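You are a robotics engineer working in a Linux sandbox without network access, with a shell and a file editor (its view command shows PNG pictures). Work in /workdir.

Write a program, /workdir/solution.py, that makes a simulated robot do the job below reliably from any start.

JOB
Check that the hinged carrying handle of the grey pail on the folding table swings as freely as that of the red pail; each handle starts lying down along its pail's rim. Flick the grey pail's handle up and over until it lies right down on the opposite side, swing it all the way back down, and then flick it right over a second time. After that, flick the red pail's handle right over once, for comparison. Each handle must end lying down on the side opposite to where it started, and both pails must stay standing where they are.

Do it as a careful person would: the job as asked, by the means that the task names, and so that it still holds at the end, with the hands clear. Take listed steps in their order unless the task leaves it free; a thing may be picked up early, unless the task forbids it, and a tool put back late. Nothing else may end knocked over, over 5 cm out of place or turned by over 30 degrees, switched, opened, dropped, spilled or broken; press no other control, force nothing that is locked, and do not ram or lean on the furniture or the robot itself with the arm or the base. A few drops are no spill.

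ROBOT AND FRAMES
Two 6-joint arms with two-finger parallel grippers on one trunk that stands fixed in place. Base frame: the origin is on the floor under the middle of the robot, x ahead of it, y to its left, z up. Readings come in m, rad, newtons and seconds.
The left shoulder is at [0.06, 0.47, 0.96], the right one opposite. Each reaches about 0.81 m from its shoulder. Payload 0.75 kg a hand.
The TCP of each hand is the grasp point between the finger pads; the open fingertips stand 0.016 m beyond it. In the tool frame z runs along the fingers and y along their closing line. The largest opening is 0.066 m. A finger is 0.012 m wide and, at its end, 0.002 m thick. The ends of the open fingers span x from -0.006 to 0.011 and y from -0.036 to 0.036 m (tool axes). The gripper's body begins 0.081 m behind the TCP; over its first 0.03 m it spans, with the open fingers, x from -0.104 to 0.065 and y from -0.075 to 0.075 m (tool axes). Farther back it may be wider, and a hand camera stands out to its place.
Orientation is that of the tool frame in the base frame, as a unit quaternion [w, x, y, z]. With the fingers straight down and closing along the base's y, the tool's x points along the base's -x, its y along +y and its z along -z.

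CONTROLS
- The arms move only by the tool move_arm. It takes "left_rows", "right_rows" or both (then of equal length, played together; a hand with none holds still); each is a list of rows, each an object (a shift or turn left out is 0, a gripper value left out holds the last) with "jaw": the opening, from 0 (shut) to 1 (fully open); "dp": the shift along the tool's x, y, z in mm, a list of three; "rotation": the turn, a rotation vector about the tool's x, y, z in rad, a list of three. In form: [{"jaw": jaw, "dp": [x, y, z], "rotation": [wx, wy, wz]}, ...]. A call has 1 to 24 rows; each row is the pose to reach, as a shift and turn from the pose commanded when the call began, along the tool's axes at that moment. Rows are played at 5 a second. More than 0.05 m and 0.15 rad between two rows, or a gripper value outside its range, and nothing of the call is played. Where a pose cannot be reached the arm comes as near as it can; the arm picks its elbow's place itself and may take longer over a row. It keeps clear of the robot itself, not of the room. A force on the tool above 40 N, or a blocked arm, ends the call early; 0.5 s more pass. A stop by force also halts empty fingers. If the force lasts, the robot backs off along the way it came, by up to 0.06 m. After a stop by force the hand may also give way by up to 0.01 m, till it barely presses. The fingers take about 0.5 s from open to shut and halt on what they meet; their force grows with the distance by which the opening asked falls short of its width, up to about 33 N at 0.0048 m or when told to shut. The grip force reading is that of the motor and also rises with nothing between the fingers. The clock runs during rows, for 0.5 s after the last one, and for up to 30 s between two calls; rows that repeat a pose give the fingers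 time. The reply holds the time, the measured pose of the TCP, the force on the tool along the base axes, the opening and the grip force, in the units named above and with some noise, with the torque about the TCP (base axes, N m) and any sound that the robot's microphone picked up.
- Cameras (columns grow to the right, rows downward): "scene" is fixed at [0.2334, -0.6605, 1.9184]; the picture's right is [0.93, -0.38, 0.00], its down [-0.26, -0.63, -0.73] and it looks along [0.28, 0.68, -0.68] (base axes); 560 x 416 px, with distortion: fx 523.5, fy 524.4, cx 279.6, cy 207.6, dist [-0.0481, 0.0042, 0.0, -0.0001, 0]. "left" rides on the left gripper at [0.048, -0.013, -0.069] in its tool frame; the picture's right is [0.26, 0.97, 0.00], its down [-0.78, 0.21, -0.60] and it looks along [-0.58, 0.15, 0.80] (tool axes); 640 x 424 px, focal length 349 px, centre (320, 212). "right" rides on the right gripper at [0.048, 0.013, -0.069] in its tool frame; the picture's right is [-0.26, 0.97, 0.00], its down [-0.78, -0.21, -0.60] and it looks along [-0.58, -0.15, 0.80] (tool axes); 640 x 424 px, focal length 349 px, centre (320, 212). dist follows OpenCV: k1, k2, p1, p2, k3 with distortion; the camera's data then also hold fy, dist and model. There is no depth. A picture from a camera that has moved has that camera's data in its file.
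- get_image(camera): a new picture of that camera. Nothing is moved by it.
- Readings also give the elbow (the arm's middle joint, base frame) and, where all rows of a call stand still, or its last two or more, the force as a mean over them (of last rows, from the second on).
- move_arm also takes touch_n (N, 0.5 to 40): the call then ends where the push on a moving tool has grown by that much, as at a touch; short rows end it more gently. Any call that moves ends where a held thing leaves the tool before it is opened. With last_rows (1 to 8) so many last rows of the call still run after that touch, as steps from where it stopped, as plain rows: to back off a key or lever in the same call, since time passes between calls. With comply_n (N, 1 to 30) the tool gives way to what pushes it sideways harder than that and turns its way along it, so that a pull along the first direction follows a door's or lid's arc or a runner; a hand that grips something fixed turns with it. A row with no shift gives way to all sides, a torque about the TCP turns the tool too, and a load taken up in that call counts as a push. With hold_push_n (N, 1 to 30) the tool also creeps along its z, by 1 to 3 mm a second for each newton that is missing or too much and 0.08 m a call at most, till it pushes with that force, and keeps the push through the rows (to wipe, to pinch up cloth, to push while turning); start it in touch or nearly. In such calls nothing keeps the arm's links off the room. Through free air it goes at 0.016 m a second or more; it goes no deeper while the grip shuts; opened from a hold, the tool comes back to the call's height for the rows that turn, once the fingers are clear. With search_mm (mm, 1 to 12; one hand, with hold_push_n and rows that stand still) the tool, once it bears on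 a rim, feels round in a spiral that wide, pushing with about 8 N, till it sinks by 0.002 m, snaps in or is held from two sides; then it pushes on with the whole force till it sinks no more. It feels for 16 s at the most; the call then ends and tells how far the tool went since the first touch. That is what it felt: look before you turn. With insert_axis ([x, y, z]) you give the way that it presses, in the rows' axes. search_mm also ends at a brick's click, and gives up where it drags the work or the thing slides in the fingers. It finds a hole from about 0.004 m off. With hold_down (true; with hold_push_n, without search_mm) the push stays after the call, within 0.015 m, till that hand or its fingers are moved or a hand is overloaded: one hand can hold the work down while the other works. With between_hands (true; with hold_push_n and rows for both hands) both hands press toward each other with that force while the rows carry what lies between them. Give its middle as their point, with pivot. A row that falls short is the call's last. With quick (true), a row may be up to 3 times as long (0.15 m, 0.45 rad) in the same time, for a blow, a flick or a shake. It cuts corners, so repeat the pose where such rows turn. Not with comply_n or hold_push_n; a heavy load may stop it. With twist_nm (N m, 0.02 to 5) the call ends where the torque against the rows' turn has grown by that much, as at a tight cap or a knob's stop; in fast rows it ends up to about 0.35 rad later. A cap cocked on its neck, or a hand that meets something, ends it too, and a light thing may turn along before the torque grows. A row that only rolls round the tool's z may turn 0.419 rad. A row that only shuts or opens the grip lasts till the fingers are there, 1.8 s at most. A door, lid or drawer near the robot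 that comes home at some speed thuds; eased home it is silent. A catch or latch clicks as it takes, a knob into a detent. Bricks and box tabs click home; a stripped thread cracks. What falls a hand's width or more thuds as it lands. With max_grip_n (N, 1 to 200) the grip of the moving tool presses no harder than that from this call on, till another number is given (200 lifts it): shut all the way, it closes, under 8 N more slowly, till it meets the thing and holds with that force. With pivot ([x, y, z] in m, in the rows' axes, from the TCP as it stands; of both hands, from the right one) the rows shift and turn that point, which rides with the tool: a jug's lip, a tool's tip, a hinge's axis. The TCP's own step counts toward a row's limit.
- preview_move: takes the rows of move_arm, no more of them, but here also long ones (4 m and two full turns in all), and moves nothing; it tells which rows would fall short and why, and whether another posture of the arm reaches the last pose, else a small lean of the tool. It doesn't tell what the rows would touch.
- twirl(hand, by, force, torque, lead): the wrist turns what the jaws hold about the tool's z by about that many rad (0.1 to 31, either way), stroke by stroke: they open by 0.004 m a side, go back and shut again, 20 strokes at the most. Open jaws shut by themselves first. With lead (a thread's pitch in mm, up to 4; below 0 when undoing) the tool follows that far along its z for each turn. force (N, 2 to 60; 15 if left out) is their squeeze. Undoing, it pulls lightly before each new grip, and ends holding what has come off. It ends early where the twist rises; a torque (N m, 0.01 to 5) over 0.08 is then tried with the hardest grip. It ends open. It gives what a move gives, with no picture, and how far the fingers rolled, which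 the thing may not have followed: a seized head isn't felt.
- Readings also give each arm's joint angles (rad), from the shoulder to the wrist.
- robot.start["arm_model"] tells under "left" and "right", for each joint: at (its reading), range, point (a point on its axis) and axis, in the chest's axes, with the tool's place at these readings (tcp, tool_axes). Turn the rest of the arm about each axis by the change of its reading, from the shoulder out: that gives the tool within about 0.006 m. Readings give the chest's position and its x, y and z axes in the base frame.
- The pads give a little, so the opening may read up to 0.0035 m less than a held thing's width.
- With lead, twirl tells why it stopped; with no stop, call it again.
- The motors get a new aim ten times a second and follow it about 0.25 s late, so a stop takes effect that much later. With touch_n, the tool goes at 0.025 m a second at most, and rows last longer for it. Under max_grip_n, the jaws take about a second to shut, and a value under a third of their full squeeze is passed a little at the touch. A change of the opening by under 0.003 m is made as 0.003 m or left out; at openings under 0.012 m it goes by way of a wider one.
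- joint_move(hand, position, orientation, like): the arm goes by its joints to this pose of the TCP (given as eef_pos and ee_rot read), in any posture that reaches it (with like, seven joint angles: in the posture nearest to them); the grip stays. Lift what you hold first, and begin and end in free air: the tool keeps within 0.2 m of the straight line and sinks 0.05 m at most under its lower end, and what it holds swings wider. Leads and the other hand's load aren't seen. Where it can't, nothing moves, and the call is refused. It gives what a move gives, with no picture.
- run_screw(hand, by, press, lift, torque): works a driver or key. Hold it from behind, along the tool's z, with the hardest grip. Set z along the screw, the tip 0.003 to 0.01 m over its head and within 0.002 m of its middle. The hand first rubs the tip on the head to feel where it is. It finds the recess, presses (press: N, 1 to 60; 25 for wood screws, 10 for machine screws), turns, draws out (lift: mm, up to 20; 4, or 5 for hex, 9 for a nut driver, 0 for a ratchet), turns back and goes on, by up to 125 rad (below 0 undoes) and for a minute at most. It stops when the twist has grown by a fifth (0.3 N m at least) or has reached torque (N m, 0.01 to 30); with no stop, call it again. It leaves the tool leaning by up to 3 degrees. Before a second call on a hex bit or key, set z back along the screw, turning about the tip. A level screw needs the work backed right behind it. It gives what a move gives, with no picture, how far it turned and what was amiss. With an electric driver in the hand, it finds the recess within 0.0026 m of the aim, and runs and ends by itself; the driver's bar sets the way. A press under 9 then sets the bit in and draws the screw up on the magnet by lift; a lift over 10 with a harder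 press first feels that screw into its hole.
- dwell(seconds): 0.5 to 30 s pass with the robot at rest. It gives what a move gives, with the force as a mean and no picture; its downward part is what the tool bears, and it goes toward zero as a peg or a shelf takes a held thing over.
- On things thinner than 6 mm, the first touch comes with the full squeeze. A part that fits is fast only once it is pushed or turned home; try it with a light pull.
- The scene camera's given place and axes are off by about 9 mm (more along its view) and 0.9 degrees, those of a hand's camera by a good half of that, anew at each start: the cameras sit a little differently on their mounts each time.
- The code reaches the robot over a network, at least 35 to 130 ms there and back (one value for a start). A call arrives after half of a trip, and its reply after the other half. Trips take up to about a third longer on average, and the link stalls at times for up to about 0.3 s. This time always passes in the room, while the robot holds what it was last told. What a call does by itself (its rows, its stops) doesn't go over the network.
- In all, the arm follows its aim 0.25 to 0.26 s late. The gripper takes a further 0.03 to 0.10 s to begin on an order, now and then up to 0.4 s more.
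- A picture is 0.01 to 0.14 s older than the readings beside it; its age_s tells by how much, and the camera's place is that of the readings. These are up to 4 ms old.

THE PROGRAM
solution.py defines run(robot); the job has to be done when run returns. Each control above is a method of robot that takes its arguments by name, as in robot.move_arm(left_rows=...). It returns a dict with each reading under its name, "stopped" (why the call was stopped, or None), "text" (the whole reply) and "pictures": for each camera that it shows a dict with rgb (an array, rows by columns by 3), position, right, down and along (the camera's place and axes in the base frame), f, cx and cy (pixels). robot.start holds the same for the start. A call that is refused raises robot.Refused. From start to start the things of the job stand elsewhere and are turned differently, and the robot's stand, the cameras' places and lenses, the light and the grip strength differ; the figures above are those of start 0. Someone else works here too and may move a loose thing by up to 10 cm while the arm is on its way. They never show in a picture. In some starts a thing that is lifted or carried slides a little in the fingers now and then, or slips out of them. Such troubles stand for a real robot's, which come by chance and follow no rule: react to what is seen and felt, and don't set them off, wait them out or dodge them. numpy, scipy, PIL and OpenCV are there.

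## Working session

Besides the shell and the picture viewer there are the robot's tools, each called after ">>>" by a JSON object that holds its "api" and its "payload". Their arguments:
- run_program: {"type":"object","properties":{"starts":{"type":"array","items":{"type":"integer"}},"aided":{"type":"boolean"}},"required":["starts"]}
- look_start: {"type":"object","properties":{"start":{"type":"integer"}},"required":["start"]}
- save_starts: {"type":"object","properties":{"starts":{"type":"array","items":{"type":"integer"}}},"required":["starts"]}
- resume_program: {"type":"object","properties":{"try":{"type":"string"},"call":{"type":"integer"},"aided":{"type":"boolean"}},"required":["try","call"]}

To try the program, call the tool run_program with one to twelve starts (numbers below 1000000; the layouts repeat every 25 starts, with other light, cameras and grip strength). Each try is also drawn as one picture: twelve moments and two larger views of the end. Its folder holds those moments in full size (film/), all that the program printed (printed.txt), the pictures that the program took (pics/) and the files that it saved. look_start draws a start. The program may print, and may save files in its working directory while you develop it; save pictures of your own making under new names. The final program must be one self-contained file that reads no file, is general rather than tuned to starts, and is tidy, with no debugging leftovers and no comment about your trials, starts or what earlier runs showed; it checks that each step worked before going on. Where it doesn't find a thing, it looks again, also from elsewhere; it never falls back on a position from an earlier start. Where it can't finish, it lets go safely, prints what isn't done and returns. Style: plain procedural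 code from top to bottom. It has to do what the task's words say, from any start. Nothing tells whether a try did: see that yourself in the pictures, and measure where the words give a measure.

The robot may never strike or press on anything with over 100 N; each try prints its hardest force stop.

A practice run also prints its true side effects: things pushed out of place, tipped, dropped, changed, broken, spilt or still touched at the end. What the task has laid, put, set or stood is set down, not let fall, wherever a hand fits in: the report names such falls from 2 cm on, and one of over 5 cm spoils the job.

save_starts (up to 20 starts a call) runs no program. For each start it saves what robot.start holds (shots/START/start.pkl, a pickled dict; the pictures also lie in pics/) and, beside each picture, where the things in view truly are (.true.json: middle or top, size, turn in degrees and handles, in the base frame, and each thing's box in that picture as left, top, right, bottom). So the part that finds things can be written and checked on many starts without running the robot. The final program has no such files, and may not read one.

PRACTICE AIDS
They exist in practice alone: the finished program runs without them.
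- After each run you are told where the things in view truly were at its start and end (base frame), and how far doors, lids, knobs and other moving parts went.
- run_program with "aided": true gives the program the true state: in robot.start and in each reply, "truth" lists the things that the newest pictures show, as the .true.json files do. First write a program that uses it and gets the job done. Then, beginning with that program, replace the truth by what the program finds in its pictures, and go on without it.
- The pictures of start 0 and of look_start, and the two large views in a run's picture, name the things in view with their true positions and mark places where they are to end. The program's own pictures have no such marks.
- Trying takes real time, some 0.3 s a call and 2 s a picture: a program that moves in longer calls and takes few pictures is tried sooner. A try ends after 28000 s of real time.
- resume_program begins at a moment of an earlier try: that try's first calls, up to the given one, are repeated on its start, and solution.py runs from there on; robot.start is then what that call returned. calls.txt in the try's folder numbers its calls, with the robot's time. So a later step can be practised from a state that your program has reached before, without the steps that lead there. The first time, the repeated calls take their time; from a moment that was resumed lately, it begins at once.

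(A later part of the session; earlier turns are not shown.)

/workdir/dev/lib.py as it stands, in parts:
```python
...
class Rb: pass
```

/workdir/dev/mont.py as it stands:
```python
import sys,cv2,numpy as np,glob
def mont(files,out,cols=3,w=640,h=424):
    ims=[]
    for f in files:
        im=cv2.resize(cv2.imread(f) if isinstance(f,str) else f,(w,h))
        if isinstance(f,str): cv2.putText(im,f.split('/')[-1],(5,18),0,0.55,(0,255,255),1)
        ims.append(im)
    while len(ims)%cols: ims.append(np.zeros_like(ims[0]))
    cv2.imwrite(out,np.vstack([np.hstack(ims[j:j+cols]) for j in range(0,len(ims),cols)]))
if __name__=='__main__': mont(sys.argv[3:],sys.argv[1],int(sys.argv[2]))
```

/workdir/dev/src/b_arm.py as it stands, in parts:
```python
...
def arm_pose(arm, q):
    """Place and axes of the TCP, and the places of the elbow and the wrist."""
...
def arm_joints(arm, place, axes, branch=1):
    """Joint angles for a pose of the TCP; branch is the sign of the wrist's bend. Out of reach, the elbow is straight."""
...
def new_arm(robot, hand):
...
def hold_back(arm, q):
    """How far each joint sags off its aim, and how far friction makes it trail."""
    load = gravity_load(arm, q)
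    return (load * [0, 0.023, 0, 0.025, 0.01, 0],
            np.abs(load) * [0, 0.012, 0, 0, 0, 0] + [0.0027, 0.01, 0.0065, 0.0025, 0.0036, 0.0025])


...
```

```bash
cd /workdir/dev; cat > /tmp/a.py <<'E'
import pickle,numpy as np,sys
np.set_printoptions(precision=3,suppress=True,linewidth=200)
L=pickle.load(open('/workdir/runs/023_start38/log.pkl','rb'))
mv=[l for l in L if l['kind']=='move']
last=None
import re
for i,l in enumerate(mv):
    r=l['reply']
    if l['hand']!='right': continue
    if i>14:
      m=re.search(r'row (\d+)',r['stopped'] or '')
      k=int(m[1])-1 if m else len(l['rows'])-1
      print(i,'%.1f'%r['clock'],'n%d'%len(l['rows']),'row',k+1 if m else '-','q',l['q'][1:3],'q-aim',(l['q']-l['rows'][k]),'d',np.round((l['rows'][k]-l['rows'][max(k-2,0)])[1:3],3),'F',r['right_force'],(r['stopped'] or '')[130:])
E
python /tmp/a.py
```

```text
15 92.6 n9 row - q [1.027 0.581] q-aim [-0.003 -0.     0.007 -0.002  0.002  0.003] d [ 0.011 -0.021] F [-30.9, -2.1, -5.0] 
16 94.4 n5 row - q [1.088 0.463] q-aim [-0.003 -0.003  0.013  0.001  0.001  0.002] d [ 0.017 -0.034] F [-33.9, -3.1, -3.7] 
17 96.2 n5 row - q [1.126 0.385] q-aim [-0.003 -0.002  0.007 -0.007 -0.001  0.002] d [ 0.009 -0.018] F [-34.2, -4.6, -5.0] 
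18 97.9 n6 row - q [1.128 0.413] q-aim [-0.002  0.052 -0.027 -0.018 -0.003  0.024] d [-0.001  0.01 ] F [5.4, 0.9, -3.9] 
19 100.5 n9 row - q [1.17  0.449] q-aim [-0.003  0.007 -0.004 -0.022 -0.007  0.013] d [ 0.009 -0.012] F [-34.0, -3.3, -1.7] 
20 102.4 n7 row - q [1.223 0.38 ] q-aim [-0.003  0.012 -0.013 -0.021 -0.011  0.023] d [ 0.01  -0.013] F [-35.1, -2.5, -1.5] 
21 106.7 n10 row 10 q [1.262 0.298] q-aim [-0.003  0.074 -0.041 -0.015 -0.015  0.037] d [-0.019  0.012] F [-16.4, -2.2, -2.0] ed pose is now the measured one
22 108.4 n3 row 3 q [1.259 0.316] q-aim [-0.001  0.071 -0.024 -0.018 -0.013  0.024] d [-0.018  0.018] F [-17.7, -1.1, -2.1] d pose is now the measured one
23 109.7 n3 row - q [1.263 0.298] q-aim [ 0.     0.075 -0.035 -0.019 -0.011  0.028] d [-0.015  0.   ] F [6.0, 0.9, -6.4] 
24 111.0 n13 row 4 q [1.25  0.324] q-aim [-0.003  0.053 -0.009 -0.02  -0.049  0.216] d [ 0.014 -0.011] F [-16.9, -2.5, -2.6] d pose is now the measured one
25 113.7 n13 row 11 q [1.27  0.287] q-aim [-0.003  0.103 -0.076 -0.013 -0.043  0.167] d [-0.018  0.035] F [6.8, 0.0, 1.7] ed pose is now the measured one
26 114.8 n6 row 3 q [1.25  0.333] q-aim [ 0.     0.074 -0.013 -0.018 -0.023  0.076] d [-0.026  0.022] F [5.5, 0.5, 2.2] d pose is now the measured one
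27 116.8 n17 row 5 q [1.246 0.353] q-aim [ 0.004  0.08  -0.017  0.016 -0.034  0.128] d [ 0.005 -0.018] F [8.7, -0.4, 0.2] d pose is now the measured one
28 120.3 n15 row - q [1.041 0.529] q-aim [-0.     0.087 -0.073 -0.005 -0.     0.055] d [-0.025  0.037] F [33.8, 2.3, 4.2] 
29 124.4 n17 row - q [0.756 0.479] q-aim [ 0.     0.103 -0.093 -0.007  0.044  0.038] d [-0.021  0.016] F [34.0, 2.8, 14.9] 
30 127.1 n11 row - q [0.897 0.054] q-aim [ 0.009  0.144 -0.247  0.012  0.086  0.098] d [ 0.011 -0.033] F [-8.8, 0.0, -1.8] 
31 128.9 n6 row - q [0.809 0.264] q-aim [ 0.002  0.097 -0.05  -0.01   0.019  0.031] d [-0.022  0.044] F [32.1, 0.0, 14.4] 
32 132.9 n14 row - q [0.723 0.491] q-aim [ 0.003  0.085 -0.03  -0.029  0.01   0.028] d [-0.006  0.016] F [32.2, -3.1, 15.6] 
33 143.9 n24 row - q [0.915 0.67 ] q-aim [-0.005  0.037 -0.013 -0.027 -0.003  0.015] d [0.014 0.01 ] F [-7.1, 0.6, 1.3] 
34 146.9 n12 row - q [0.983 0.74 ] q-aim [-0.009  0.035 -0.011 -0.019 -0.009  0.007] d [0.006 0.006] F [4.0, -1.3, 4.9] 
35 149.1 n7 row - q [1.041 0.62 ] q-aim [-0.011  0.042 -0.005 -0.016 -0.004  0.02 ] d [ 0.013 -0.029] F [-30.9, -2.0, -3.0] 
36 150.8 n5 row - q [1.078 0.538] q-aim [-0.009  0.043 -0.007 -0.017 -0.008  0.015] d [ 0.011 -0.023] F [-31.8, -3.5, -1.7] 
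37 152.6 n5 row - q [1.093 0.506] q-aim [-0.011  0.038  0.004 -0.014 -0.009  0.009] d [ 0.006 -0.011] F [-33.2, -3.6, -3.1] 
38 154.0 n4 row - q [1.098 0.494] q-aim [-0.011  0.035  0.008 -0.018 -0.014  0.02 ] d [ 0.002 -0.004] F [-28.6, -2.0, -2.9] 
39 155.7 n5 row - q [1.127 0.446] q-aim [-0.01   0.047 -0.005 -0.023 -0.017  0.017] d [ 0.003 -0.007] F [-26.7, -1.5, -2.5] 
40 157.1 n5 row 4 q [1.128 0.439] q-aim [-0.01   0.048 -0.007 -0.056 -0.028  0.085] d [ 0.049 -0.021] F [2.1, -0.1, 0.5] d pose is now the measured one
41 158.6 n5 row - q [1.127 0.452] q-aim [-0.007  0.048  0.005 -0.016 -0.018  0.002] d [ 0.047 -0.004] F [8.5, 1.3, 4.8] 
42 162.0 n10 row 6 q [1.124 0.465] q-aim [-0.012  0.114 -0.023 -0.047 -0.043  0.096] d [-0.031  0.032] F [-11.0, -1.1, -0.8] d pose is now the measured one
43 164.2 n8 row - q [1.087 0.536] q-aim [-0.012  0.108 -0.01  -0.017 -0.021  0.012] d [-0.01   0.019] F [39.0, 3.4, 0.4] 
44 167.0 n11 row - q [1.106 0.325] q-aim [-0.009  0.12  -0.039 -0.009 -0.02   0.025] d [-0.029 -0.004] F [-6.4, -0.4, -7.5] 
45 168.2 n3 row - q [1.057 0.388] q-aim [-0.004  0.071  0.012 -0.016 -0.015 -0.003] d [-0.019  0.042] F [16.2, 1.7, -2.4] 
46 171.6 n14 row - q [0.897 0.58 ] q-aim [-0.002  0.076 -0.01  -0.013 -0.017  0.012] d [-0.017  0.026] F [25.8, 3.4, 3.2] 
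47 174.5 n11 row - q [0.71  0.845] q-aim [-0.001  0.067  0.001 -0.013 -0.016  0.015] d [-0.02   0.029] F [19.7, 2.2, 1.6] 
48 176.8 n9 row - q [0.796 0.674] q-aim [ 0.002  0.024  0.017 -0.021 -0.02   0.002] d [ 0.012 -0.022] F [-25.6, 3.1, -8.6] 
49 181.7 n17 row - q [0.623 0.533] q-aim [ 0.007  0.052  0.029 -0.027 -0.011  0.01 ] d [-0.011 -0.01 ] F [9.9, -1.9, 0.3] 
50 189.2 n24 row - q [0.213 0.988] q-aim [ 0.012  0.055 -0.004 -0.021 -0.006  0.027] d [-0.035  0.041] F [17.7, -1.5, 11.9] 
51 193.8 n20 row - q [-0.129  1.373] q-aim [ 0.019  0.048 -0.008 -0.011  0.006  0.038] d [-0.018  0.02 ] F [13.1, -1.1, 9.6] 
```

```bash
cd /workdir/dev; cat > /tmp/a.py <<'E'
from lib import *
import re
np.set_printoptions(precision=3,suppress=True,linewidth=200)
L=pickle.load(open('/workdir/runs/023_start38/log.pkl','rb'))
rb=Rb();rb.start=L[0]['start'];arm=new_arm(rb,'right')
mv=[l for l in L if l['kind']=='move' and l['hand']=='right']
def T(q):
    p,A=arm_pose(arm,q)[:2];M=np.eye(4);M[:3,:3]=A;M[:3,3]=p;return M
model=arm['aim'];cmd=T(model);off=np.zeros(6)
for i,l in enumerate(mv):
    r=l['reply'];m=re.search(r'row (\d+)',r['stopped'] or '');k=int(m[1])-1 if m else len(l['rows'])-1
    c=cmd@np.linalg.inv(T(model))@T(l['rows'][k]);cq=arm_joints(arm,c[:3,3],c[:3,:3])
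    sag,fr=hold_back(arm,l['q'])
    if i>8 and not m: print(i,'q',l['q'][1:3],'A',l['q']-l['rows'][k]-sag+l['way']*fr,'B',l['q']-cq-sag+l['way']*fr,'way',l['way'][1:3],'sag',sag[1].round(3))
    elif m: print(i,'stop')
    if 'offset' in l: off=l['offset']
    if m: cmd=T(l['q']);model=l['q']-off-sag
    else:
        cmd=c;model=l['rows'][k]
        if np.abs(l['q']-model)[:3].max()>0.12: model=l['q']-off-sag;print('reset')
E
cp /tmp/a.py t17.py; python t17.py
```

```text
9 q [0.59  0.419] A [-0.003 -0.002  0.001  0.002  0.002 -0.   ] B [-0.003 -0.002  0.001  0.002  0.002 -0.   ] way [-1. -1.] sag 0.018
10 q [0.269 0.461] A [ 0.006 -0.001 -0.002 -0.008  0.004  0.007] B [ 0.006 -0.001 -0.002 -0.008  0.004  0.007] way [-1.  1.] sag 0.012
11 q [0.822 0.62 ] A [ 0.005  0.001 -0.009 -0.002  0.002  0.01 ] B [ 0.005  0.001 -0.009 -0.002  0.002  0.01 ] way [1. 1.] sag 0.021
12 q [0.962 0.695] A [ 0.001  0.002 -0.01   0.001 -0.002  0.009] B [ 0.001  0.002 -0.01   0.001 -0.002  0.009] way [1. 1.] sag 0.023
13 q [1.027 0.581] A [ 0.    -0.002  0.001  0.002 -0.002  0.005] B [ 0.    -0.002  0.001  0.002 -0.002  0.005] way [ 1. -1.] sag 0.024
14 q [1.088 0.463] A [ 0.    -0.005  0.006  0.005 -0.003  0.004] B [ 0.    -0.005  0.006  0.005 -0.003  0.004] way [ 1. -1.] sag 0.025
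15 q [1.126 0.385] A [-0.    -0.004  0.001 -0.003 -0.005  0.004] B [-0.    -0.004  0.001 -0.003 -0.005  0.004] way [ 1. -1.] sag 0.025
16 q [1.128 0.413] A [ 0.     0.004 -0.02  -0.009  0.001  0.022] B [ 0.     0.004 -0.02  -0.009  0.001  0.022] way [-1.  1.] sag 0.025
17 q [1.17  0.449] A [-0.001  0.005 -0.011 -0.013 -0.003  0.01 ] B [-0.001  0.005 -0.011 -0.013 -0.003  0.01 ] way [ 1. -1.] sag 0.025
18 q [1.223 0.38 ] A [ 0.     0.01  -0.02  -0.012 -0.007  0.021] B [ 0.     0.01  -0.02  -0.012 -0.007  0.021] way [ 1. -1.] sag 0.025
19 stop
20 stop
21 q [1.263 0.298] A [ 0.     0.027 -0.035 -0.01  -0.008  0.026] B [-0.    -0.003 -0.021  0.006 -0.004  0.013] way [-1.  0.] sag 0.025
22 stop
23 stop
24 stop
25 stop
26 q [1.041 0.529] A [-0.003  0.043 -0.066 -0.001 -0.004  0.053] B [-0.006  0.01  -0.045  0.016 -0.001  0.032] way [-1.  1.] sag 0.022
27 q [0.756 0.479] A [ 0.003  0.063 -0.087 -0.005  0.04   0.035] B [-0.005  0.018 -0.046  0.012  0.019  0.015] way [-1.  1.] sag 0.02
28 q [0.897 0.054] A [ 0.007  0.144 -0.254  0.019  0.089  0.101] B [-0.005  0.069 -0.151  0.03   0.048  0.055] way [ 1. -1.] sag 0.02
reset
29 q [0.809 0.264] A [-0.001  0.057 -0.043 -0.008  0.015  0.029] B [-0.003  0.045 -0.085  0.016  0.052  0.015] way [-1.  1.] sag 0.02
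30 q [0.723 0.491] A [ 0.001  0.044 -0.023 -0.021  0.006  0.026] B [-0.003  0.037 -0.068  0.007  0.046  0.012] way [-1.  1.] sag 0.02
31 q [0.915 0.67 ] A [-0.002  0.036 -0.006 -0.018 -0.007  0.017] B [ 0.004  0.035 -0.065 -0.009  0.033  0.035] way [1. 1.] sag 0.022
32 q [0.983 0.74 ] A [-0.006  0.034 -0.004 -0.01  -0.012  0.009] B [ 0.001  0.024 -0.051 -0.009  0.023  0.031] way [1. 1.] sag 0.023
33 q [1.041 0.62 ] A [-0.008  0.041 -0.012 -0.012 -0.007  0.022] B [-0.     0.025 -0.051 -0.013  0.027  0.04 ] way [ 1. -1.] sag 0.024
34 q [1.078 0.538] A [-0.007  0.042 -0.013 -0.013 -0.011  0.018] B [ 0.002  0.023 -0.047 -0.014  0.022  0.033] way [ 1. -1.] sag 0.024
35 q [1.093 0.506] A [-0.008  0.036 -0.002 -0.01  -0.012  0.011] B [ 0.001  0.016 -0.033 -0.012  0.021  0.026] way [ 1. -1.] sag 0.025
36 q [1.098 0.494] A [-0.008  0.033  0.002 -0.01  -0.011  0.018] B [ 0.001  0.014 -0.03  -0.011  0.022  0.034] way [ 1. -1.] sag 0.025
37 q [1.127 0.446] A [-0.007  0.045 -0.011 -0.014 -0.013  0.014] B [ 0.002  0.026 -0.045 -0.015  0.017  0.035] way [ 1. -1.] sag 0.025
38 stop
39 q [1.127 0.452] A [-0.007  0.046 -0.001 -0.007 -0.015 -0.001] B [ 0.001 -0.012 -0.004  0.009 -0.003 -0.015] way [ 1. -1.] sag 0.024
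40 stop
41 q [1.087 0.536] A [-0.01   0.062 -0.003 -0.008 -0.017  0.009] B [-0.003 -0.005  0.009  0.009 -0.002 -0.006] way [-1.  1.] sag 0.023
42 q [1.106 0.325] A [-0.006  0.076 -0.045 -0.005 -0.017  0.023] B [-0.001 -0.001 -0.014  0.009 -0.002 -0.003] way [-1. -1.] sag 0.022
reset
43 q [1.057 0.388] A [-0.007  0.028  0.018 -0.013 -0.015 -0.006] B [-0.004  0.001  0.017  0.007 -0.006 -0.012] way [-1.  1.] sag 0.022
44 q [0.897 0.58 ] A [-0.005  0.036 -0.003 -0.009 -0.014  0.01 ] B [-0.004  0.009 -0.     0.01  -0.003 -0.   ] way [-1.  1.] sag 0.02
45 q [0.71  0.845] A [-0.003  0.031  0.008 -0.009 -0.019  0.012] B [-0.004  0.004  0.012  0.009 -0.008 -0.002] way [-1.  1.] sag 0.017
46 q [0.796 0.674] A [-0.001  0.025  0.011 -0.013 -0.017  0.004] B [-0.002  0.002  0.013  0.009 -0.007 -0.008] way [ 1. -1.] sag 0.018
47 q [0.623 0.533] A [ 0.004  0.014  0.022 -0.025 -0.015  0.008] B [-0.009 -0.018  0.044  0.011 -0.021 -0.015] way [-1. -1.] sag 0.018
48 q [0.213 0.988] A [ 0.015  0.028  0.002 -0.021 -0.003  0.029] B [-0.007 -0.005  0.021  0.009 -0.012  0.001] way [-1.  1.] sag 0.011
49 q [-0.129  1.373] A [ 0.022  0.032 -0.002 -0.014  0.01   0.041] B [-0.009 -0.001  0.015  0.01  -0.008  0.005] way [-1.  1.] sag 0.004
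```

```bash
cd /workdir/dev; ls; wc -l src/*; cat src/a_head* src/b_arm*
```

```text
ba.py
ba2.py
ba3.py
ba4.py
base.py
build.py
chk.py
e1.py
e2.py
e2b.py
e3.py
e4.py
ed.py
fdrive.py
fing.py
fkin.py
kin2.py
lib.py
mkexp.py
mkviews.py
mock.py
mont.py
old_d_plan.py
rf.py
rn.sh
show.py
sm.py
src
src_v1
src_v2
syn.py
syn.sh
t0.py
t1.py
t10.py
t11.py
t12.py
t13.py
t14.py
t15.py
t16.py
t17.py
t2.py
t3.py
t4.py
t5.py
t6.py
t7.py
t8.py
t9.py
tc2.py
tc3.py
tcal.py
tdrive.py
tloc.py
tloc2.py
tplan.py
tplan2.py
trk.py
tscore.py
v1.py
v2.py
views.pkl
views2.pkl
w1.py
worlds.pkl
   33 src/a_head.py
  119 src/b_arm.py
   42 src/c_cam.py
  187 src/c_find.py
  138 src/c_see.py
   97 src/c_shape.py
  213 src/d_plan.py
  188 src/e_job.py
   17 src/x_drive.py
   76 src/x_exp.py
   35 src/x_exp2.py
   68 src/x_views.py
   36 src/z_dev.py
 1249 total
"""Swing the carrying handles of the grey and the red pail over with one fingertip.

A hand camera finds a pail by fitting a model of its edges. One finger of the open hand slips
under the wire of the handle, lifts it past the lip and leads it over the top, from where the
handle falls onto the other side. Every swing is checked in a new picture.
"""
import itertools

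import cv2
import numpy as np
from scipy.ndimage import gaussian_filter1d, maximum_filter1d
from scipy.optimize import least_squares
from scipy.spatial.transform import Rotation

X, Y, Z = np.eye(3)


def turn(vector):
    vector = np.asarray(vector, float)
    return Rotation.from_rotvec(vector.reshape(-1, 3)).as_matrix().reshape(vector.shape[:-1] + (3, 3))


def about(axis, angle):
    return turn(np.multiply.outer(angle, axis))


def rotvec(matrix):
    return Rotation.from_matrix(matrix).as_rotvec()


def unit(vector):
    return vector / np.linalg.norm(vector, axis=-1, keepdims=True)


# ---------------------------------------------------------------- the arms
# Joints: base turn, upper arm from the vertical, elbow bend, forearm roll, wrist bend, hand roll.

UPPER_ARM, FOREARM, HAND = 0.3059, 0.3, 0.2
JOINT_LOW = np.array([-2.2, -1.5, 0.25, -2.95, -1.5, -2.95])
JOINT_HIGH = np.array([2.2, 1.38, 2.75, 2.95, 2.12, 2.95])


def arm_pose(arm, q):
    """Place and axes of the TCP, and the places of the elbow and the wrist."""
    upper = about(Z, q[..., 0]) @ about(Y, q[..., 1])
    fore = upper @ about(Y, q[..., 2])
    axes = fore @ about(Z, q[..., 3]) @ about(Y, q[..., 4]) @ about(Z, q[..., 5])
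    elbow = arm['shoulder'] + UPPER_ARM * upper[..., 2]
    wrist = elbow + FOREARM * fore[..., 2]
    return wrist + HAND * axes[..., 2], axes, elbow, wrist


def arm_joints(arm, place, axes, branch=1):
    """Joint angles for a pose of the TCP; branch is the sign of the wrist's bend. Out of reach, the elbow is straight."""
    w = place - HAND * axes[..., 2] - arm['shoulder']
    bend = np.arccos(np.clip(((w ** 2).sum(-1) - UPPER_ARM ** 2 - FOREARM ** 2) / (2 * UPPER_ARM * FOREARM), -1, 1))
    base = np.arctan2(w[..., 1], w[..., 0])
    upper = (np.arctan2(np.hypot(w[..., 0], w[..., 1]), w[..., 2])
             - np.arctan2(FOREARM * np.sin(bend), UPPER_ARM + FOREARM * np.cos(bend)))
    m = np.swapaxes(about(Z, base) @ about(Y, upper + bend), -1, -2) @ axes
    return np.stack([base, upper, bend, np.arctan2(branch * m[..., 1, 2], branch * m[..., 0, 2]),
                     branch * np.arccos(np.clip(m[..., 2, 2], -1, 1)),
                     np.arctan2(branch * m[..., 2, 1], -branch * m[..., 2, 0])], -1)


def joint_room(arm, q):
    """How far the joints are from their limits, and the wrist from being straight."""
    q = q - arm['error']
    return np.minimum(np.minimum(q - JOINT_LOW, JOINT_HIGH - q).min(-1), np.abs(q[..., 4]) - 0.2)


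def read_pose(reply, hand):
    w, x, y, z = reply[hand + '_ee_rot']
    return np.array(reply[hand + '_eef_pos'], float), Rotation.from_quat([x, y, z, w]).as_matrix()


def new_arm(robot, hand):
    side = 1 if hand == 'left' else -1
    arm = {'hand': hand, 'side': side,
           'shoulder': np.array(robot.start['chest position']) + [0.06, 0.47 * side, 0]}
    arm['q'] = arm['home'] = arm['aim'] = arm_joints(arm, *read_pose(robot.start, hand))
    arm['way'] = np.zeros(6)
    arm['offset'] = np.zeros(6)
    return arm


def gravity_load(arm, q):
    """Lever of the arm's weight about each joint."""
    place, _, elbow, wrist = arm_pose(arm, q + 1e-4 * np.r_[np.zeros((1, 6)), np.eye(6)])
    height = (1.57 * elbow + wrist + 1.35 * (place - wrist))[:, 2]
    return (height[0] - height[1:]) / 1e-4


def hold_back(arm, q):
    """How far each joint sags off its aim, and how far friction makes it trail."""
    load = gravity_load(arm, q)
    return (load * [0, 0.023, 0, 0.025, 0.01, 0],
            np.abs(load) * [0, 0.012, 0, 0, 0, 0] + [0.0027, 0.01, 0.0065, 0.0025, 0.0036, 0.0025])


def play(robot, arm, aims):
    """Send joint aims as rows of tool poses. Returns False if the arm was stopped."""
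    rows, last = [], arm['aim']
    for aim in aims:
        change = np.abs(aim - last)
        count = max(1, int(np.ceil(max(change.sum() / 0.14, change @ [0.8, 0.8, 0.5, 0.2, 0.2, 0] / 0.048))))
        rows += list(np.linspace(last, aim, count + 1)[1:])
        last = aim
    for first in range(0, len(rows), 24):
        part = np.array(rows[first:first + 24])
        place0, axes0 = arm_pose(arm, arm['aim'])[:2]
        places, axes = arm_pose(arm, part)[:2]
        reply = robot.move_arm(**{arm['hand'] + '_rows': [
            {'jaw': 1.0, 'dp': (1000 * (p - place0) @ axes0).tolist(), 'rotation': rotvec(axes0.T @ a).tolist()}
            for p, a in zip(places, axes)]})
        branch = 1 if reply[arm['hand'] + '_joint angles'][5] >= 0 else -1
        arm['q'] = arm_joints(arm, *read_pose(reply, arm['hand']), branch)
        arm['aim'] = arm_joints(arm, places[-1], axes[-1], branch)
        LOG.append(dict(kind='move', hand=arm['hand'], aim=arm['aim'], q=arm['q'], way=arm['way'], rows=part, reply={k: v for k, v in reply.items() if k != 'pictures'}))  #DEV
        if reply['stopped'] or np.abs(arm['q'] - arm['aim'])[:3].max() > 0.12:
            note('STOP', reply['stopped'], (arm['q'] - arm['aim']).round(3), reply['text'][-500:])  #DEV
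            arm['aim'], arm['way'] = arm['q'] - arm['offset'] - hold_back(arm, arm['q'])[0], np.zeros(6)
            return False
    return True


def nearest_on(arm, path):
    return np.abs(path - arm['error'] - arm['q']).sum(1).argmin()


def follow(robot, arm, path, tries=3):
    """Lead the joints along a path, with each aim set ahead by what friction and sag hold back."""
    aims, last = [], arm['q']
    for q in path - arm['error']:
        sag, friction = hold_back(arm, q)
        moves = np.abs(q - last) > 0.002
        way = np.where(moves, np.sign(q - last), arm['way'])
        if not aims and (way != arm['way']).any():
            aims.append(arm['aim'] + (way - arm['way']) * friction)
        aims.append(q - arm['offset'] - sag + way * friction)
        last, arm['way'] = np.where(moves, q, last), way
    if not play(robot, arm, aims + aims[-1:]):
        # With the elbow nearly straight, the joints' friction alone can read as enough force for a stop.
        return tries > 1 and arm['q'][2] < 0.7 and follow(robot, arm, path[nearest_on(arm, path):], tries - 1)
    miss = arm['q'] + arm['error'] - path[-1]
    LOG[-1].update(want=path[-1] - arm['error'], offset=arm['offset'].copy(), err=arm_pose(arm, arm['q'])[0] - arm_pose(arm, path[-1] - arm['error'])[0])  #DEV
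    if np.abs(miss).max() > 0.15:
        note('! miss', miss)  #DEV
        return False
    arm['offset'] += 0.7 * np.clip(miss, -0.04, 0.04)
    return True
```

```bash
cd /workdir/dev; cat src/d_plan*
```

```text
# ---------------------------------------------------------------- planning
# A way to swing a handle names the end of the hinge, the finger and the wrist's branch, and holds a table.
# For five angles of the handle, the table tells how far round from the hinge the finger touches the wire,
# at what angle it crosses the wire, and how far it is tilted like a hook. The farther from the hinge
# the finger pushes, the less it drags the light pail.

WORK_MIDDLE = np.array([0.55, 0.0, 1.1])
WIRE_TOUCH, CORNER_RADIUS, TIP_LEAD, STAND_OFF = 0.003, 0.1228, 0.03, 0.09
HINGE_FRICTION, FINGER_FRICTION = 0.19, 0.6
WAY_ANGLES = np.radians([24, 48, 72, 96, 120])
WAY_LOW = np.radians([[20, 18, -8], [25, 14, -12], [30, 14, -25], [30, 14, -40], [30, 14, -10]])
WAY_HIGH = np.radians([[58, 85, 25], [58, 90, 30], [58, 90, 35], [60, 100, 35], [62, 110, 40]])
FINGER_POINTS = [(-0.012, 0.034, -0.012), (0.014, 0.034, -0.012), (-0.022, 0.036, -0.04), (0.02, 0.036, -0.04),
                 (-0.022, 0.058, -0.04), (0.02, 0.058, -0.04)]
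BODY_POINTS = [(-0.04, 0.075, -0.081), (0.03, 0.075, -0.081), (-0.04, 0.075, -0.11), (0.03, 0.075, -0.11),
               (-0.04, 0.025, -0.081), (0.065, 0.028, -0.062), (0.065, 0.028, -0.095), (-0.07, 0.027, -0.085),
               (-0.104, 0.027, -0.095), (-0.104, 0.027, -0.15), (-0.065, 0.027, -0.15), (0.03, 0.03, -0.135),
               (0.03, 0.03, -0.17), (-0.03, 0.03, -0.17)]
HAND_POINTS = np.array([(x, side * y, z) for x, y, z in [(0.003, 0.035, FINGER_END)] + FINGER_POINTS + BODY_POINTS
                        for side in (1, -1)])
FOREARM_PARTS = np.array([0, 0.3, 0.55, 0.72, 0.87, 1])[:, None]


def clearance(world, arm, q, active=None, ahead=None):
    """Least distance of the hand and forearm from the robot, the table, the pails and the active pail's handle.

    That handle may be anywhere on its arc, unless the fingertips are at it and ahead is the normal of its plane.
    """
    place, axes, elbow, wrist = arm_pose(arm, q)
    hand = HAND_POINTS if ahead is None else HAND_POINTS[2:]
    points = np.concatenate([place[..., None, :] + hand @ np.swapaxes(axes, -1, -2),
                             elbow[..., None, :] + FOREARM_PARTS * (wrist - elbow)[..., None, :]], -2)
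    other = next(one for one in world['arms'] if one is not arm)
    gap = np.minimum(np.hypot(np.maximum(points[..., 0], 0), points[..., 1]) - 0.14,
                     np.linalg.norm(points - arm_pose(other, other['home'])[0] - 0.1 * Z, axis=-1) - 0.14)
    for pail in world['pails']:
        offset = points - (pail['pose'][:3] if pail['found'] else WORK_MIDDLE)
        flat, up = np.hypot(offset[..., 0], offset[..., 1]), offset[..., 2]
        roller = 0.011 * np.exp(-(offset @ about(Z, pail['pose'][3]) @ Y / 0.055) ** 2)
        out = flat - (LIP_RADIUS + roller + WALL_SLOPE * np.minimum(up + 0.04, 0) if pail['found'] else 0.37)
        body = np.where((out > 0) & (up > 0.008), np.hypot(out, up - 0.008), np.maximum(out, up - 0.008)) - 0.012
        gap = np.minimum(np.minimum(gap, body + 0.005 * (pail is active)), up - FOOT_HEIGHT - 0.05)
        if pail is active and ahead is None:
            gap = np.minimum(gap, np.hypot(flat, np.maximum(up, 0)) - 0.135)
        elif pail is active:
            before = (offset * ahead[..., None, :]).sum(-1)
            gap = np.minimum(gap, np.maximum(np.sqrt(flat ** 2 + up ** 2 - before ** 2) - 0.122, np.abs(before) - 0.02))
    return (gap - np.r_[np.zeros(len(hand)), np.full(len(FOREARM_PARTS), 0.037)]).min(-1)


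def read_table(table, angles):
    """The place on the wire, the crossing and the hook at these angles of the handle."""
    knots = np.arange(len(WAY_ANGLES))
    return np.moveaxis(np.maximum(1 - np.abs(np.interp(angles, WAY_ANGLES, knots)[..., None] - knots), 0) @ table, -1, 0)


def handle_axes(pail, side, angles):
    """The directions of the handle's bow and of its travel when it is raised from this side."""
    angles, lying = np.asarray(angles)[..., None], side * about(Z, pail['pose'][3]) @ X
    return np.cos(angles) * lying + np.sin(angles) * Z, np.cos(angles) * Z - np.sin(angles) * lying


def inner_corner(side, way):
    """The corner of the pushing fingertip that is nearest to the pail, along the tool's x."""
    return FINGER_CORNERS[int(side * way['end'] * way['finger'] < 0)]


def swing_pose(pail, side, way, angles, backs=0.0, reach_in=0.0):
    """Poses of the TCP with the handle raised from this side by angles, drawn back along the fingers by backs."""
    around, cross, hook = read_table(way['table'], angles)[..., None]
    (bow, ahead), hinge = handle_axes(pail, side, angles), way['end'] * about(Z, pail['pose'][3]) @ Y
    outward, along = np.sin(around) * bow + np.cos(around) * hinge, np.cos(around) * bow - np.sin(around) * hinge
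    face, inward = np.cos(hook) * ahead + np.sin(hook) * outward, np.sin(hook) * ahead - np.cos(hook) * outward
    face, along = unit(face - TIP_LEAD * along), unit(along + TIP_LEAD * face)
    z = np.cos(cross) * along + np.sin(cross) * inward
    x = np.cross(way['finger'] * face, z)
    first_around, first_hook = way['table'][..., :1, :1], way['table'][..., :1, 2:]
    depth = ((WIRE_RADIUS - WIRE_TOUCH * np.sin(first_hook) - CORNER_RADIUS + reach_in) / np.cos(first_hook)
             + 0.022 * np.maximum(around - first_around, 0) + 0.01 * np.maximum(np.minimum(first_hook, 0) - hook, 0))
    corner = pail['pose'][:3] + WIRE_RADIUS * outward - WIRE_TOUCH * face + depth * inward
    place = corner - inner_corner(side, way) * x + FINGER_FACE * face - (FINGER_END + np.asarray(backs)[..., None]) * z
    return place, np.stack([x, way['finger'] * face, z], -1)


def wire_angle(way, height):
    """The handle's angle at which the wire is at this height where the finger takes it."""
    return np.arcsin(height / (WIRE_RADIUS * np.sin(way['table'][..., 0, 0])))


def swing_range(way, raised):
    """The angles between which the finger goes: from safely behind the wire till well past the top."""
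    first = raised - wire_angle(way, 0.009)
    return first, np.maximum(WAY_ANGLES[-1], first + 0.7)


def drag_on_pail(table, angles):
    """The moment that would spin the pail about the far side of its foot, in units of the handle's weight moment."""
    around, _, hook = read_table(table, angles)
    push, foot = (np.cos(angles) + HINGE_FRICTION) / (WIRE_RADIUS * np.sin(around)), wall_radius(FOOT_HEIGHT)
    relief = FINGER_FRICTION * (WIRE_RADIUS + foot * np.cos(around)) + 1.5 * np.tan(hook) * foot * np.sin(around)
    return push * (np.sin(angles) * (WIRE_RADIUS * np.cos(around) + foot) - np.cos(angles) * relief)


def way_terms(world, arm, pail, side, raised, way):
    """For each of the way's tables, how far it misses each wish, and each need; a need is met up to 1."""
    first, last = swing_range(way, raised)
    angles = first[:, None] + (last - first)[:, None] * np.r_[0, 0, np.linspace(0, 1, 17), 1]
    place, axes = swing_pose(pail, side, way, angles, np.r_[STAND_OFF, 0.04, np.zeros(17), 0.05])
    q = arm_joints(arm, place, axes, way['branch'])
    reach = np.linalg.norm(place - HAND * axes[..., 2] - arm['shoulder'], axis=-1)
    room = np.minimum(joint_room(arm, q), 1)
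    gap = clearance(world, arm, q, pail, handle_axes(pail, side, angles)[1])
    leading = place + axes @ [inner_corner(side, way), FINGER_FACE * way['finger'], FINGER_END] - pail['pose'][:3]
    lip_gap = np.hypot(np.hypot(leading[..., 0], leading[..., 1]) - 0.12, np.maximum(leading[..., 2] - 0.015, 0))
    fall_gap = np.linalg.norm(leading[:, -4:], axis=-1) - WIRE_RADIUS
    travel = np.linalg.norm(np.diff(q, axis=1), axis=-1)
    head_on = (unit(axes[:, 2] @ (arm['mount'][0] - FINGER_END * Z)) * unit(place[:, 2] - pail['pose'][:3])).sum(1)
    around, cross, hook = np.moveaxis(np.degrees(way['table']), -1, 0)
    slide = np.diff(around)
    wishes = [(54 - around[:, :1]) / 14, slide / 22, np.minimum(slide[:, :3], 0), np.diff(cross) / 45, np.diff(hook) / 40,
              (50 - cross) / [17, 50, 60, 60, 60], (18 - hook) / [15, 15, 25, 50, 60], np.minimum(hook[:, :2], 0) / 4,
              0.6 * travel]
    wishes += [np.maximum(excess, 0) for excess in (
        (drag_on_pail(way['table'], angles) - 0.5) / 0.12, (head_on[:, None] - 0.6) / 0.3, (reach - 0.575) / 0.05,
        (0.2 - room) / 0.3, (0.02 - gap) / 0.03, (0.008 - fall_gap) / 0.015)]
    needs = [(reach - 0.599) / 0.0015, (0.015 - room) / 0.015, (0.005 - gap) / 0.002, (0.012 - lip_gap) / 0.002,
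             (0.005 - fall_gap[:, -2:]) / 0.002, (travel - 0.6) / 0.1]
    return np.concatenate(wishes, 1), np.maximum(np.concatenate(needs, 1), 0)


def plan_swing(world, arm, pail, side, raised):
    """The best way for this arm, with its cost; from 1000 on it is not feasible."""
    def terms(way, tables):
        return way_terms(world, arm, pail, side, raised, dict(way, table=tables.reshape(-1, *WAY_LOW.shape)))

    def misses(tables, way):
        wishes, needs = terms(way, tables)
        return np.c_[wishes, 4 * np.log1p(needs)].squeeze()

    def rates(table, way):
        near = misses(table + 1e-4 * np.eye(table.size + 1, table.size), way)
        return (near[:-1] - near[-1]).T / 1e-4

    parts = np.random.default_rng(0).uniform(size=(300, 2, 3))
    guesses, starts, ways = WAY_LOW + (WAY_HIGH - WAY_LOW) * np.linspace(parts[:, 0], parts[:, 1], 5, axis=1), [], []
    for end, finger, branch in itertools.product((1, -1), repeat=3):
        way = {'arm': arm, 'end': end, 'finger': finger, 'branch': branch}
        costs = np.square(misses(guesses, way)).sum(1)
        starts += [(costs[best] * (1 + rank), guesses[best], way) for rank, best in enumerate(np.argsort(costs)[:3])]
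    for _, guess, way in sorted(starts, key=lambda start: start[0])[:10]:
        fit = least_squares(misses, guess.ravel(), rates, (WAY_LOW.ravel(), WAY_HIGH.ravel()), args=(way,), ftol=1e-5, max_nfev=120)
        ways.append(dict(way, table=fit.x.reshape(WAY_LOW.shape), cost=2 * fit.cost + 1 - way['branch'] + 1000 * (terms(way, fit.x)[1].max() > 1)))
    return min(ways, key=lambda way: way['cost'])


def minimise(costs_of, values, low, high, rounds):
    """The least cost and its values, by the cross-entropy method from these first guesses."""
    random, best = np.random.default_rng(0), (np.inf, None)
    for left in range(rounds, 0, -1):
        costs = costs_of(values)
        if costs.min() < best[0]:
            best = costs.min(), values[costs.argmin()]
        if best[0] > 100 + 30 * left:
            break
        top = values[np.argsort(costs)[:20]]
        scatter = random.normal(size=(200,) + top.shape[1:]) * (0.7 * top.std(0) + 0.01)
        values = np.clip(top[random.integers(20, size=200)] + scatter, low, high)
    return best


def look_joints(world, arm, target, wishes, active=None):
    """Joints that show a pail at target past the fingers, from near one of the wished places; None if there are none."""
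    random = np.random.default_rng(0)
    offsets = random.normal(size=(8000, 3)) * 0.08
    eyes = np.asarray(wishes)[random.integers(len(wishes), size=8000)] + offsets
    along = unit(target - eyes)
    right = unit(np.cross(along, Z))
    cameras = (np.stack([right, np.cross(along, right), along], -1) @ about(Z, random.uniform(-np.pi, np.pi, 8000))
               @ about(X, random.uniform(-0.3, 0, 8000)))
    axes = cameras @ arm['mount'][1].T
    q = arm_joints(arm, eyes - axes @ arm['mount'][0], axes)
    good = (joint_room(arm, q) > 0.1) & (clearance(world, arm, q, active) > 0.06) & (np.linalg.norm(target - eyes, axis=1) > 0.29)
    if not good.any():
        return None
    ring = about(Z, np.arange(16) * np.pi / 8) @ X
    points = target + np.r_[0.13 * ring, 0.09 * ring[::4] + FOOT_HEIGHT * Z]
    image = prepare(arm['pictures'][0], arm['free'])
    shown = pick(image['free'], project(image, (eyes[good, None], cameras[good]), points)).mean(1)
    costs = (offsets[good] ** 2).sum(1) / 0.08 ** 2 + 0.6 * np.abs(q[good] - arm['q']).sum(1) - 10 * shown
    return q[good][costs.argmin()]


def transit(robot, world, arm, goal, active=None):
    """Go to these joints through free air, by way of two other postures. Returns whether the arm got there."""
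    ends, random = np.array([arm['q'] + arm['error'], goal]), np.random.default_rng(0)
    end_gaps, end_places = clearance(world, arm, ends, active), arm_pose(arm, ends)[0]

    def paths_via(vias):
        stops = [ends[0], vias[:, 0], vias[:, 1], ends[1]]
        return np.concatenate([np.linspace(first, last, 12, axis=1) for first, last in zip(stops, stops[1:])], 1)

    def costs_of(vias):
        paths = paths_via(vias)
        from_ends = np.linalg.norm(arm_pose(arm, paths)[0][:, :, None] - end_places, axis=-1)
        lack = np.minimum((end_gaps + 0.25 * from_ends).min(-1), 0.06) - clearance(world, arm, paths, active)
        return np.linalg.norm(np.diff(paths, axis=1), axis=-1).sum(1) + 150 * lack.max(1).clip(0)

    low, high = JOINT_LOW + arm['error'] + 0.03, JOINT_HIGH + arm['error'] - 0.03
    scatter = (random.normal(size=(500, 2, 6)) * 0.4 - [0, 0.3, 0, 0, 0, 0]) * np.linspace(0, 1, 500)[:, None, None]
    vias = minimise(costs_of, np.clip(np.linspace(*ends, 4)[1:3] + scatter, low, high), low, high, 8)[1]
    gap = clearance(world, arm, paths_via(vias[None]), active).min()
    note('transit', arm['hand'], 'gap', gap, 'ends', end_gaps)  #DEV
    return gap > min(*end_gaps, 0.015) - 0.005 and follow(robot, arm, np.r_[vias, [goal]])
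```

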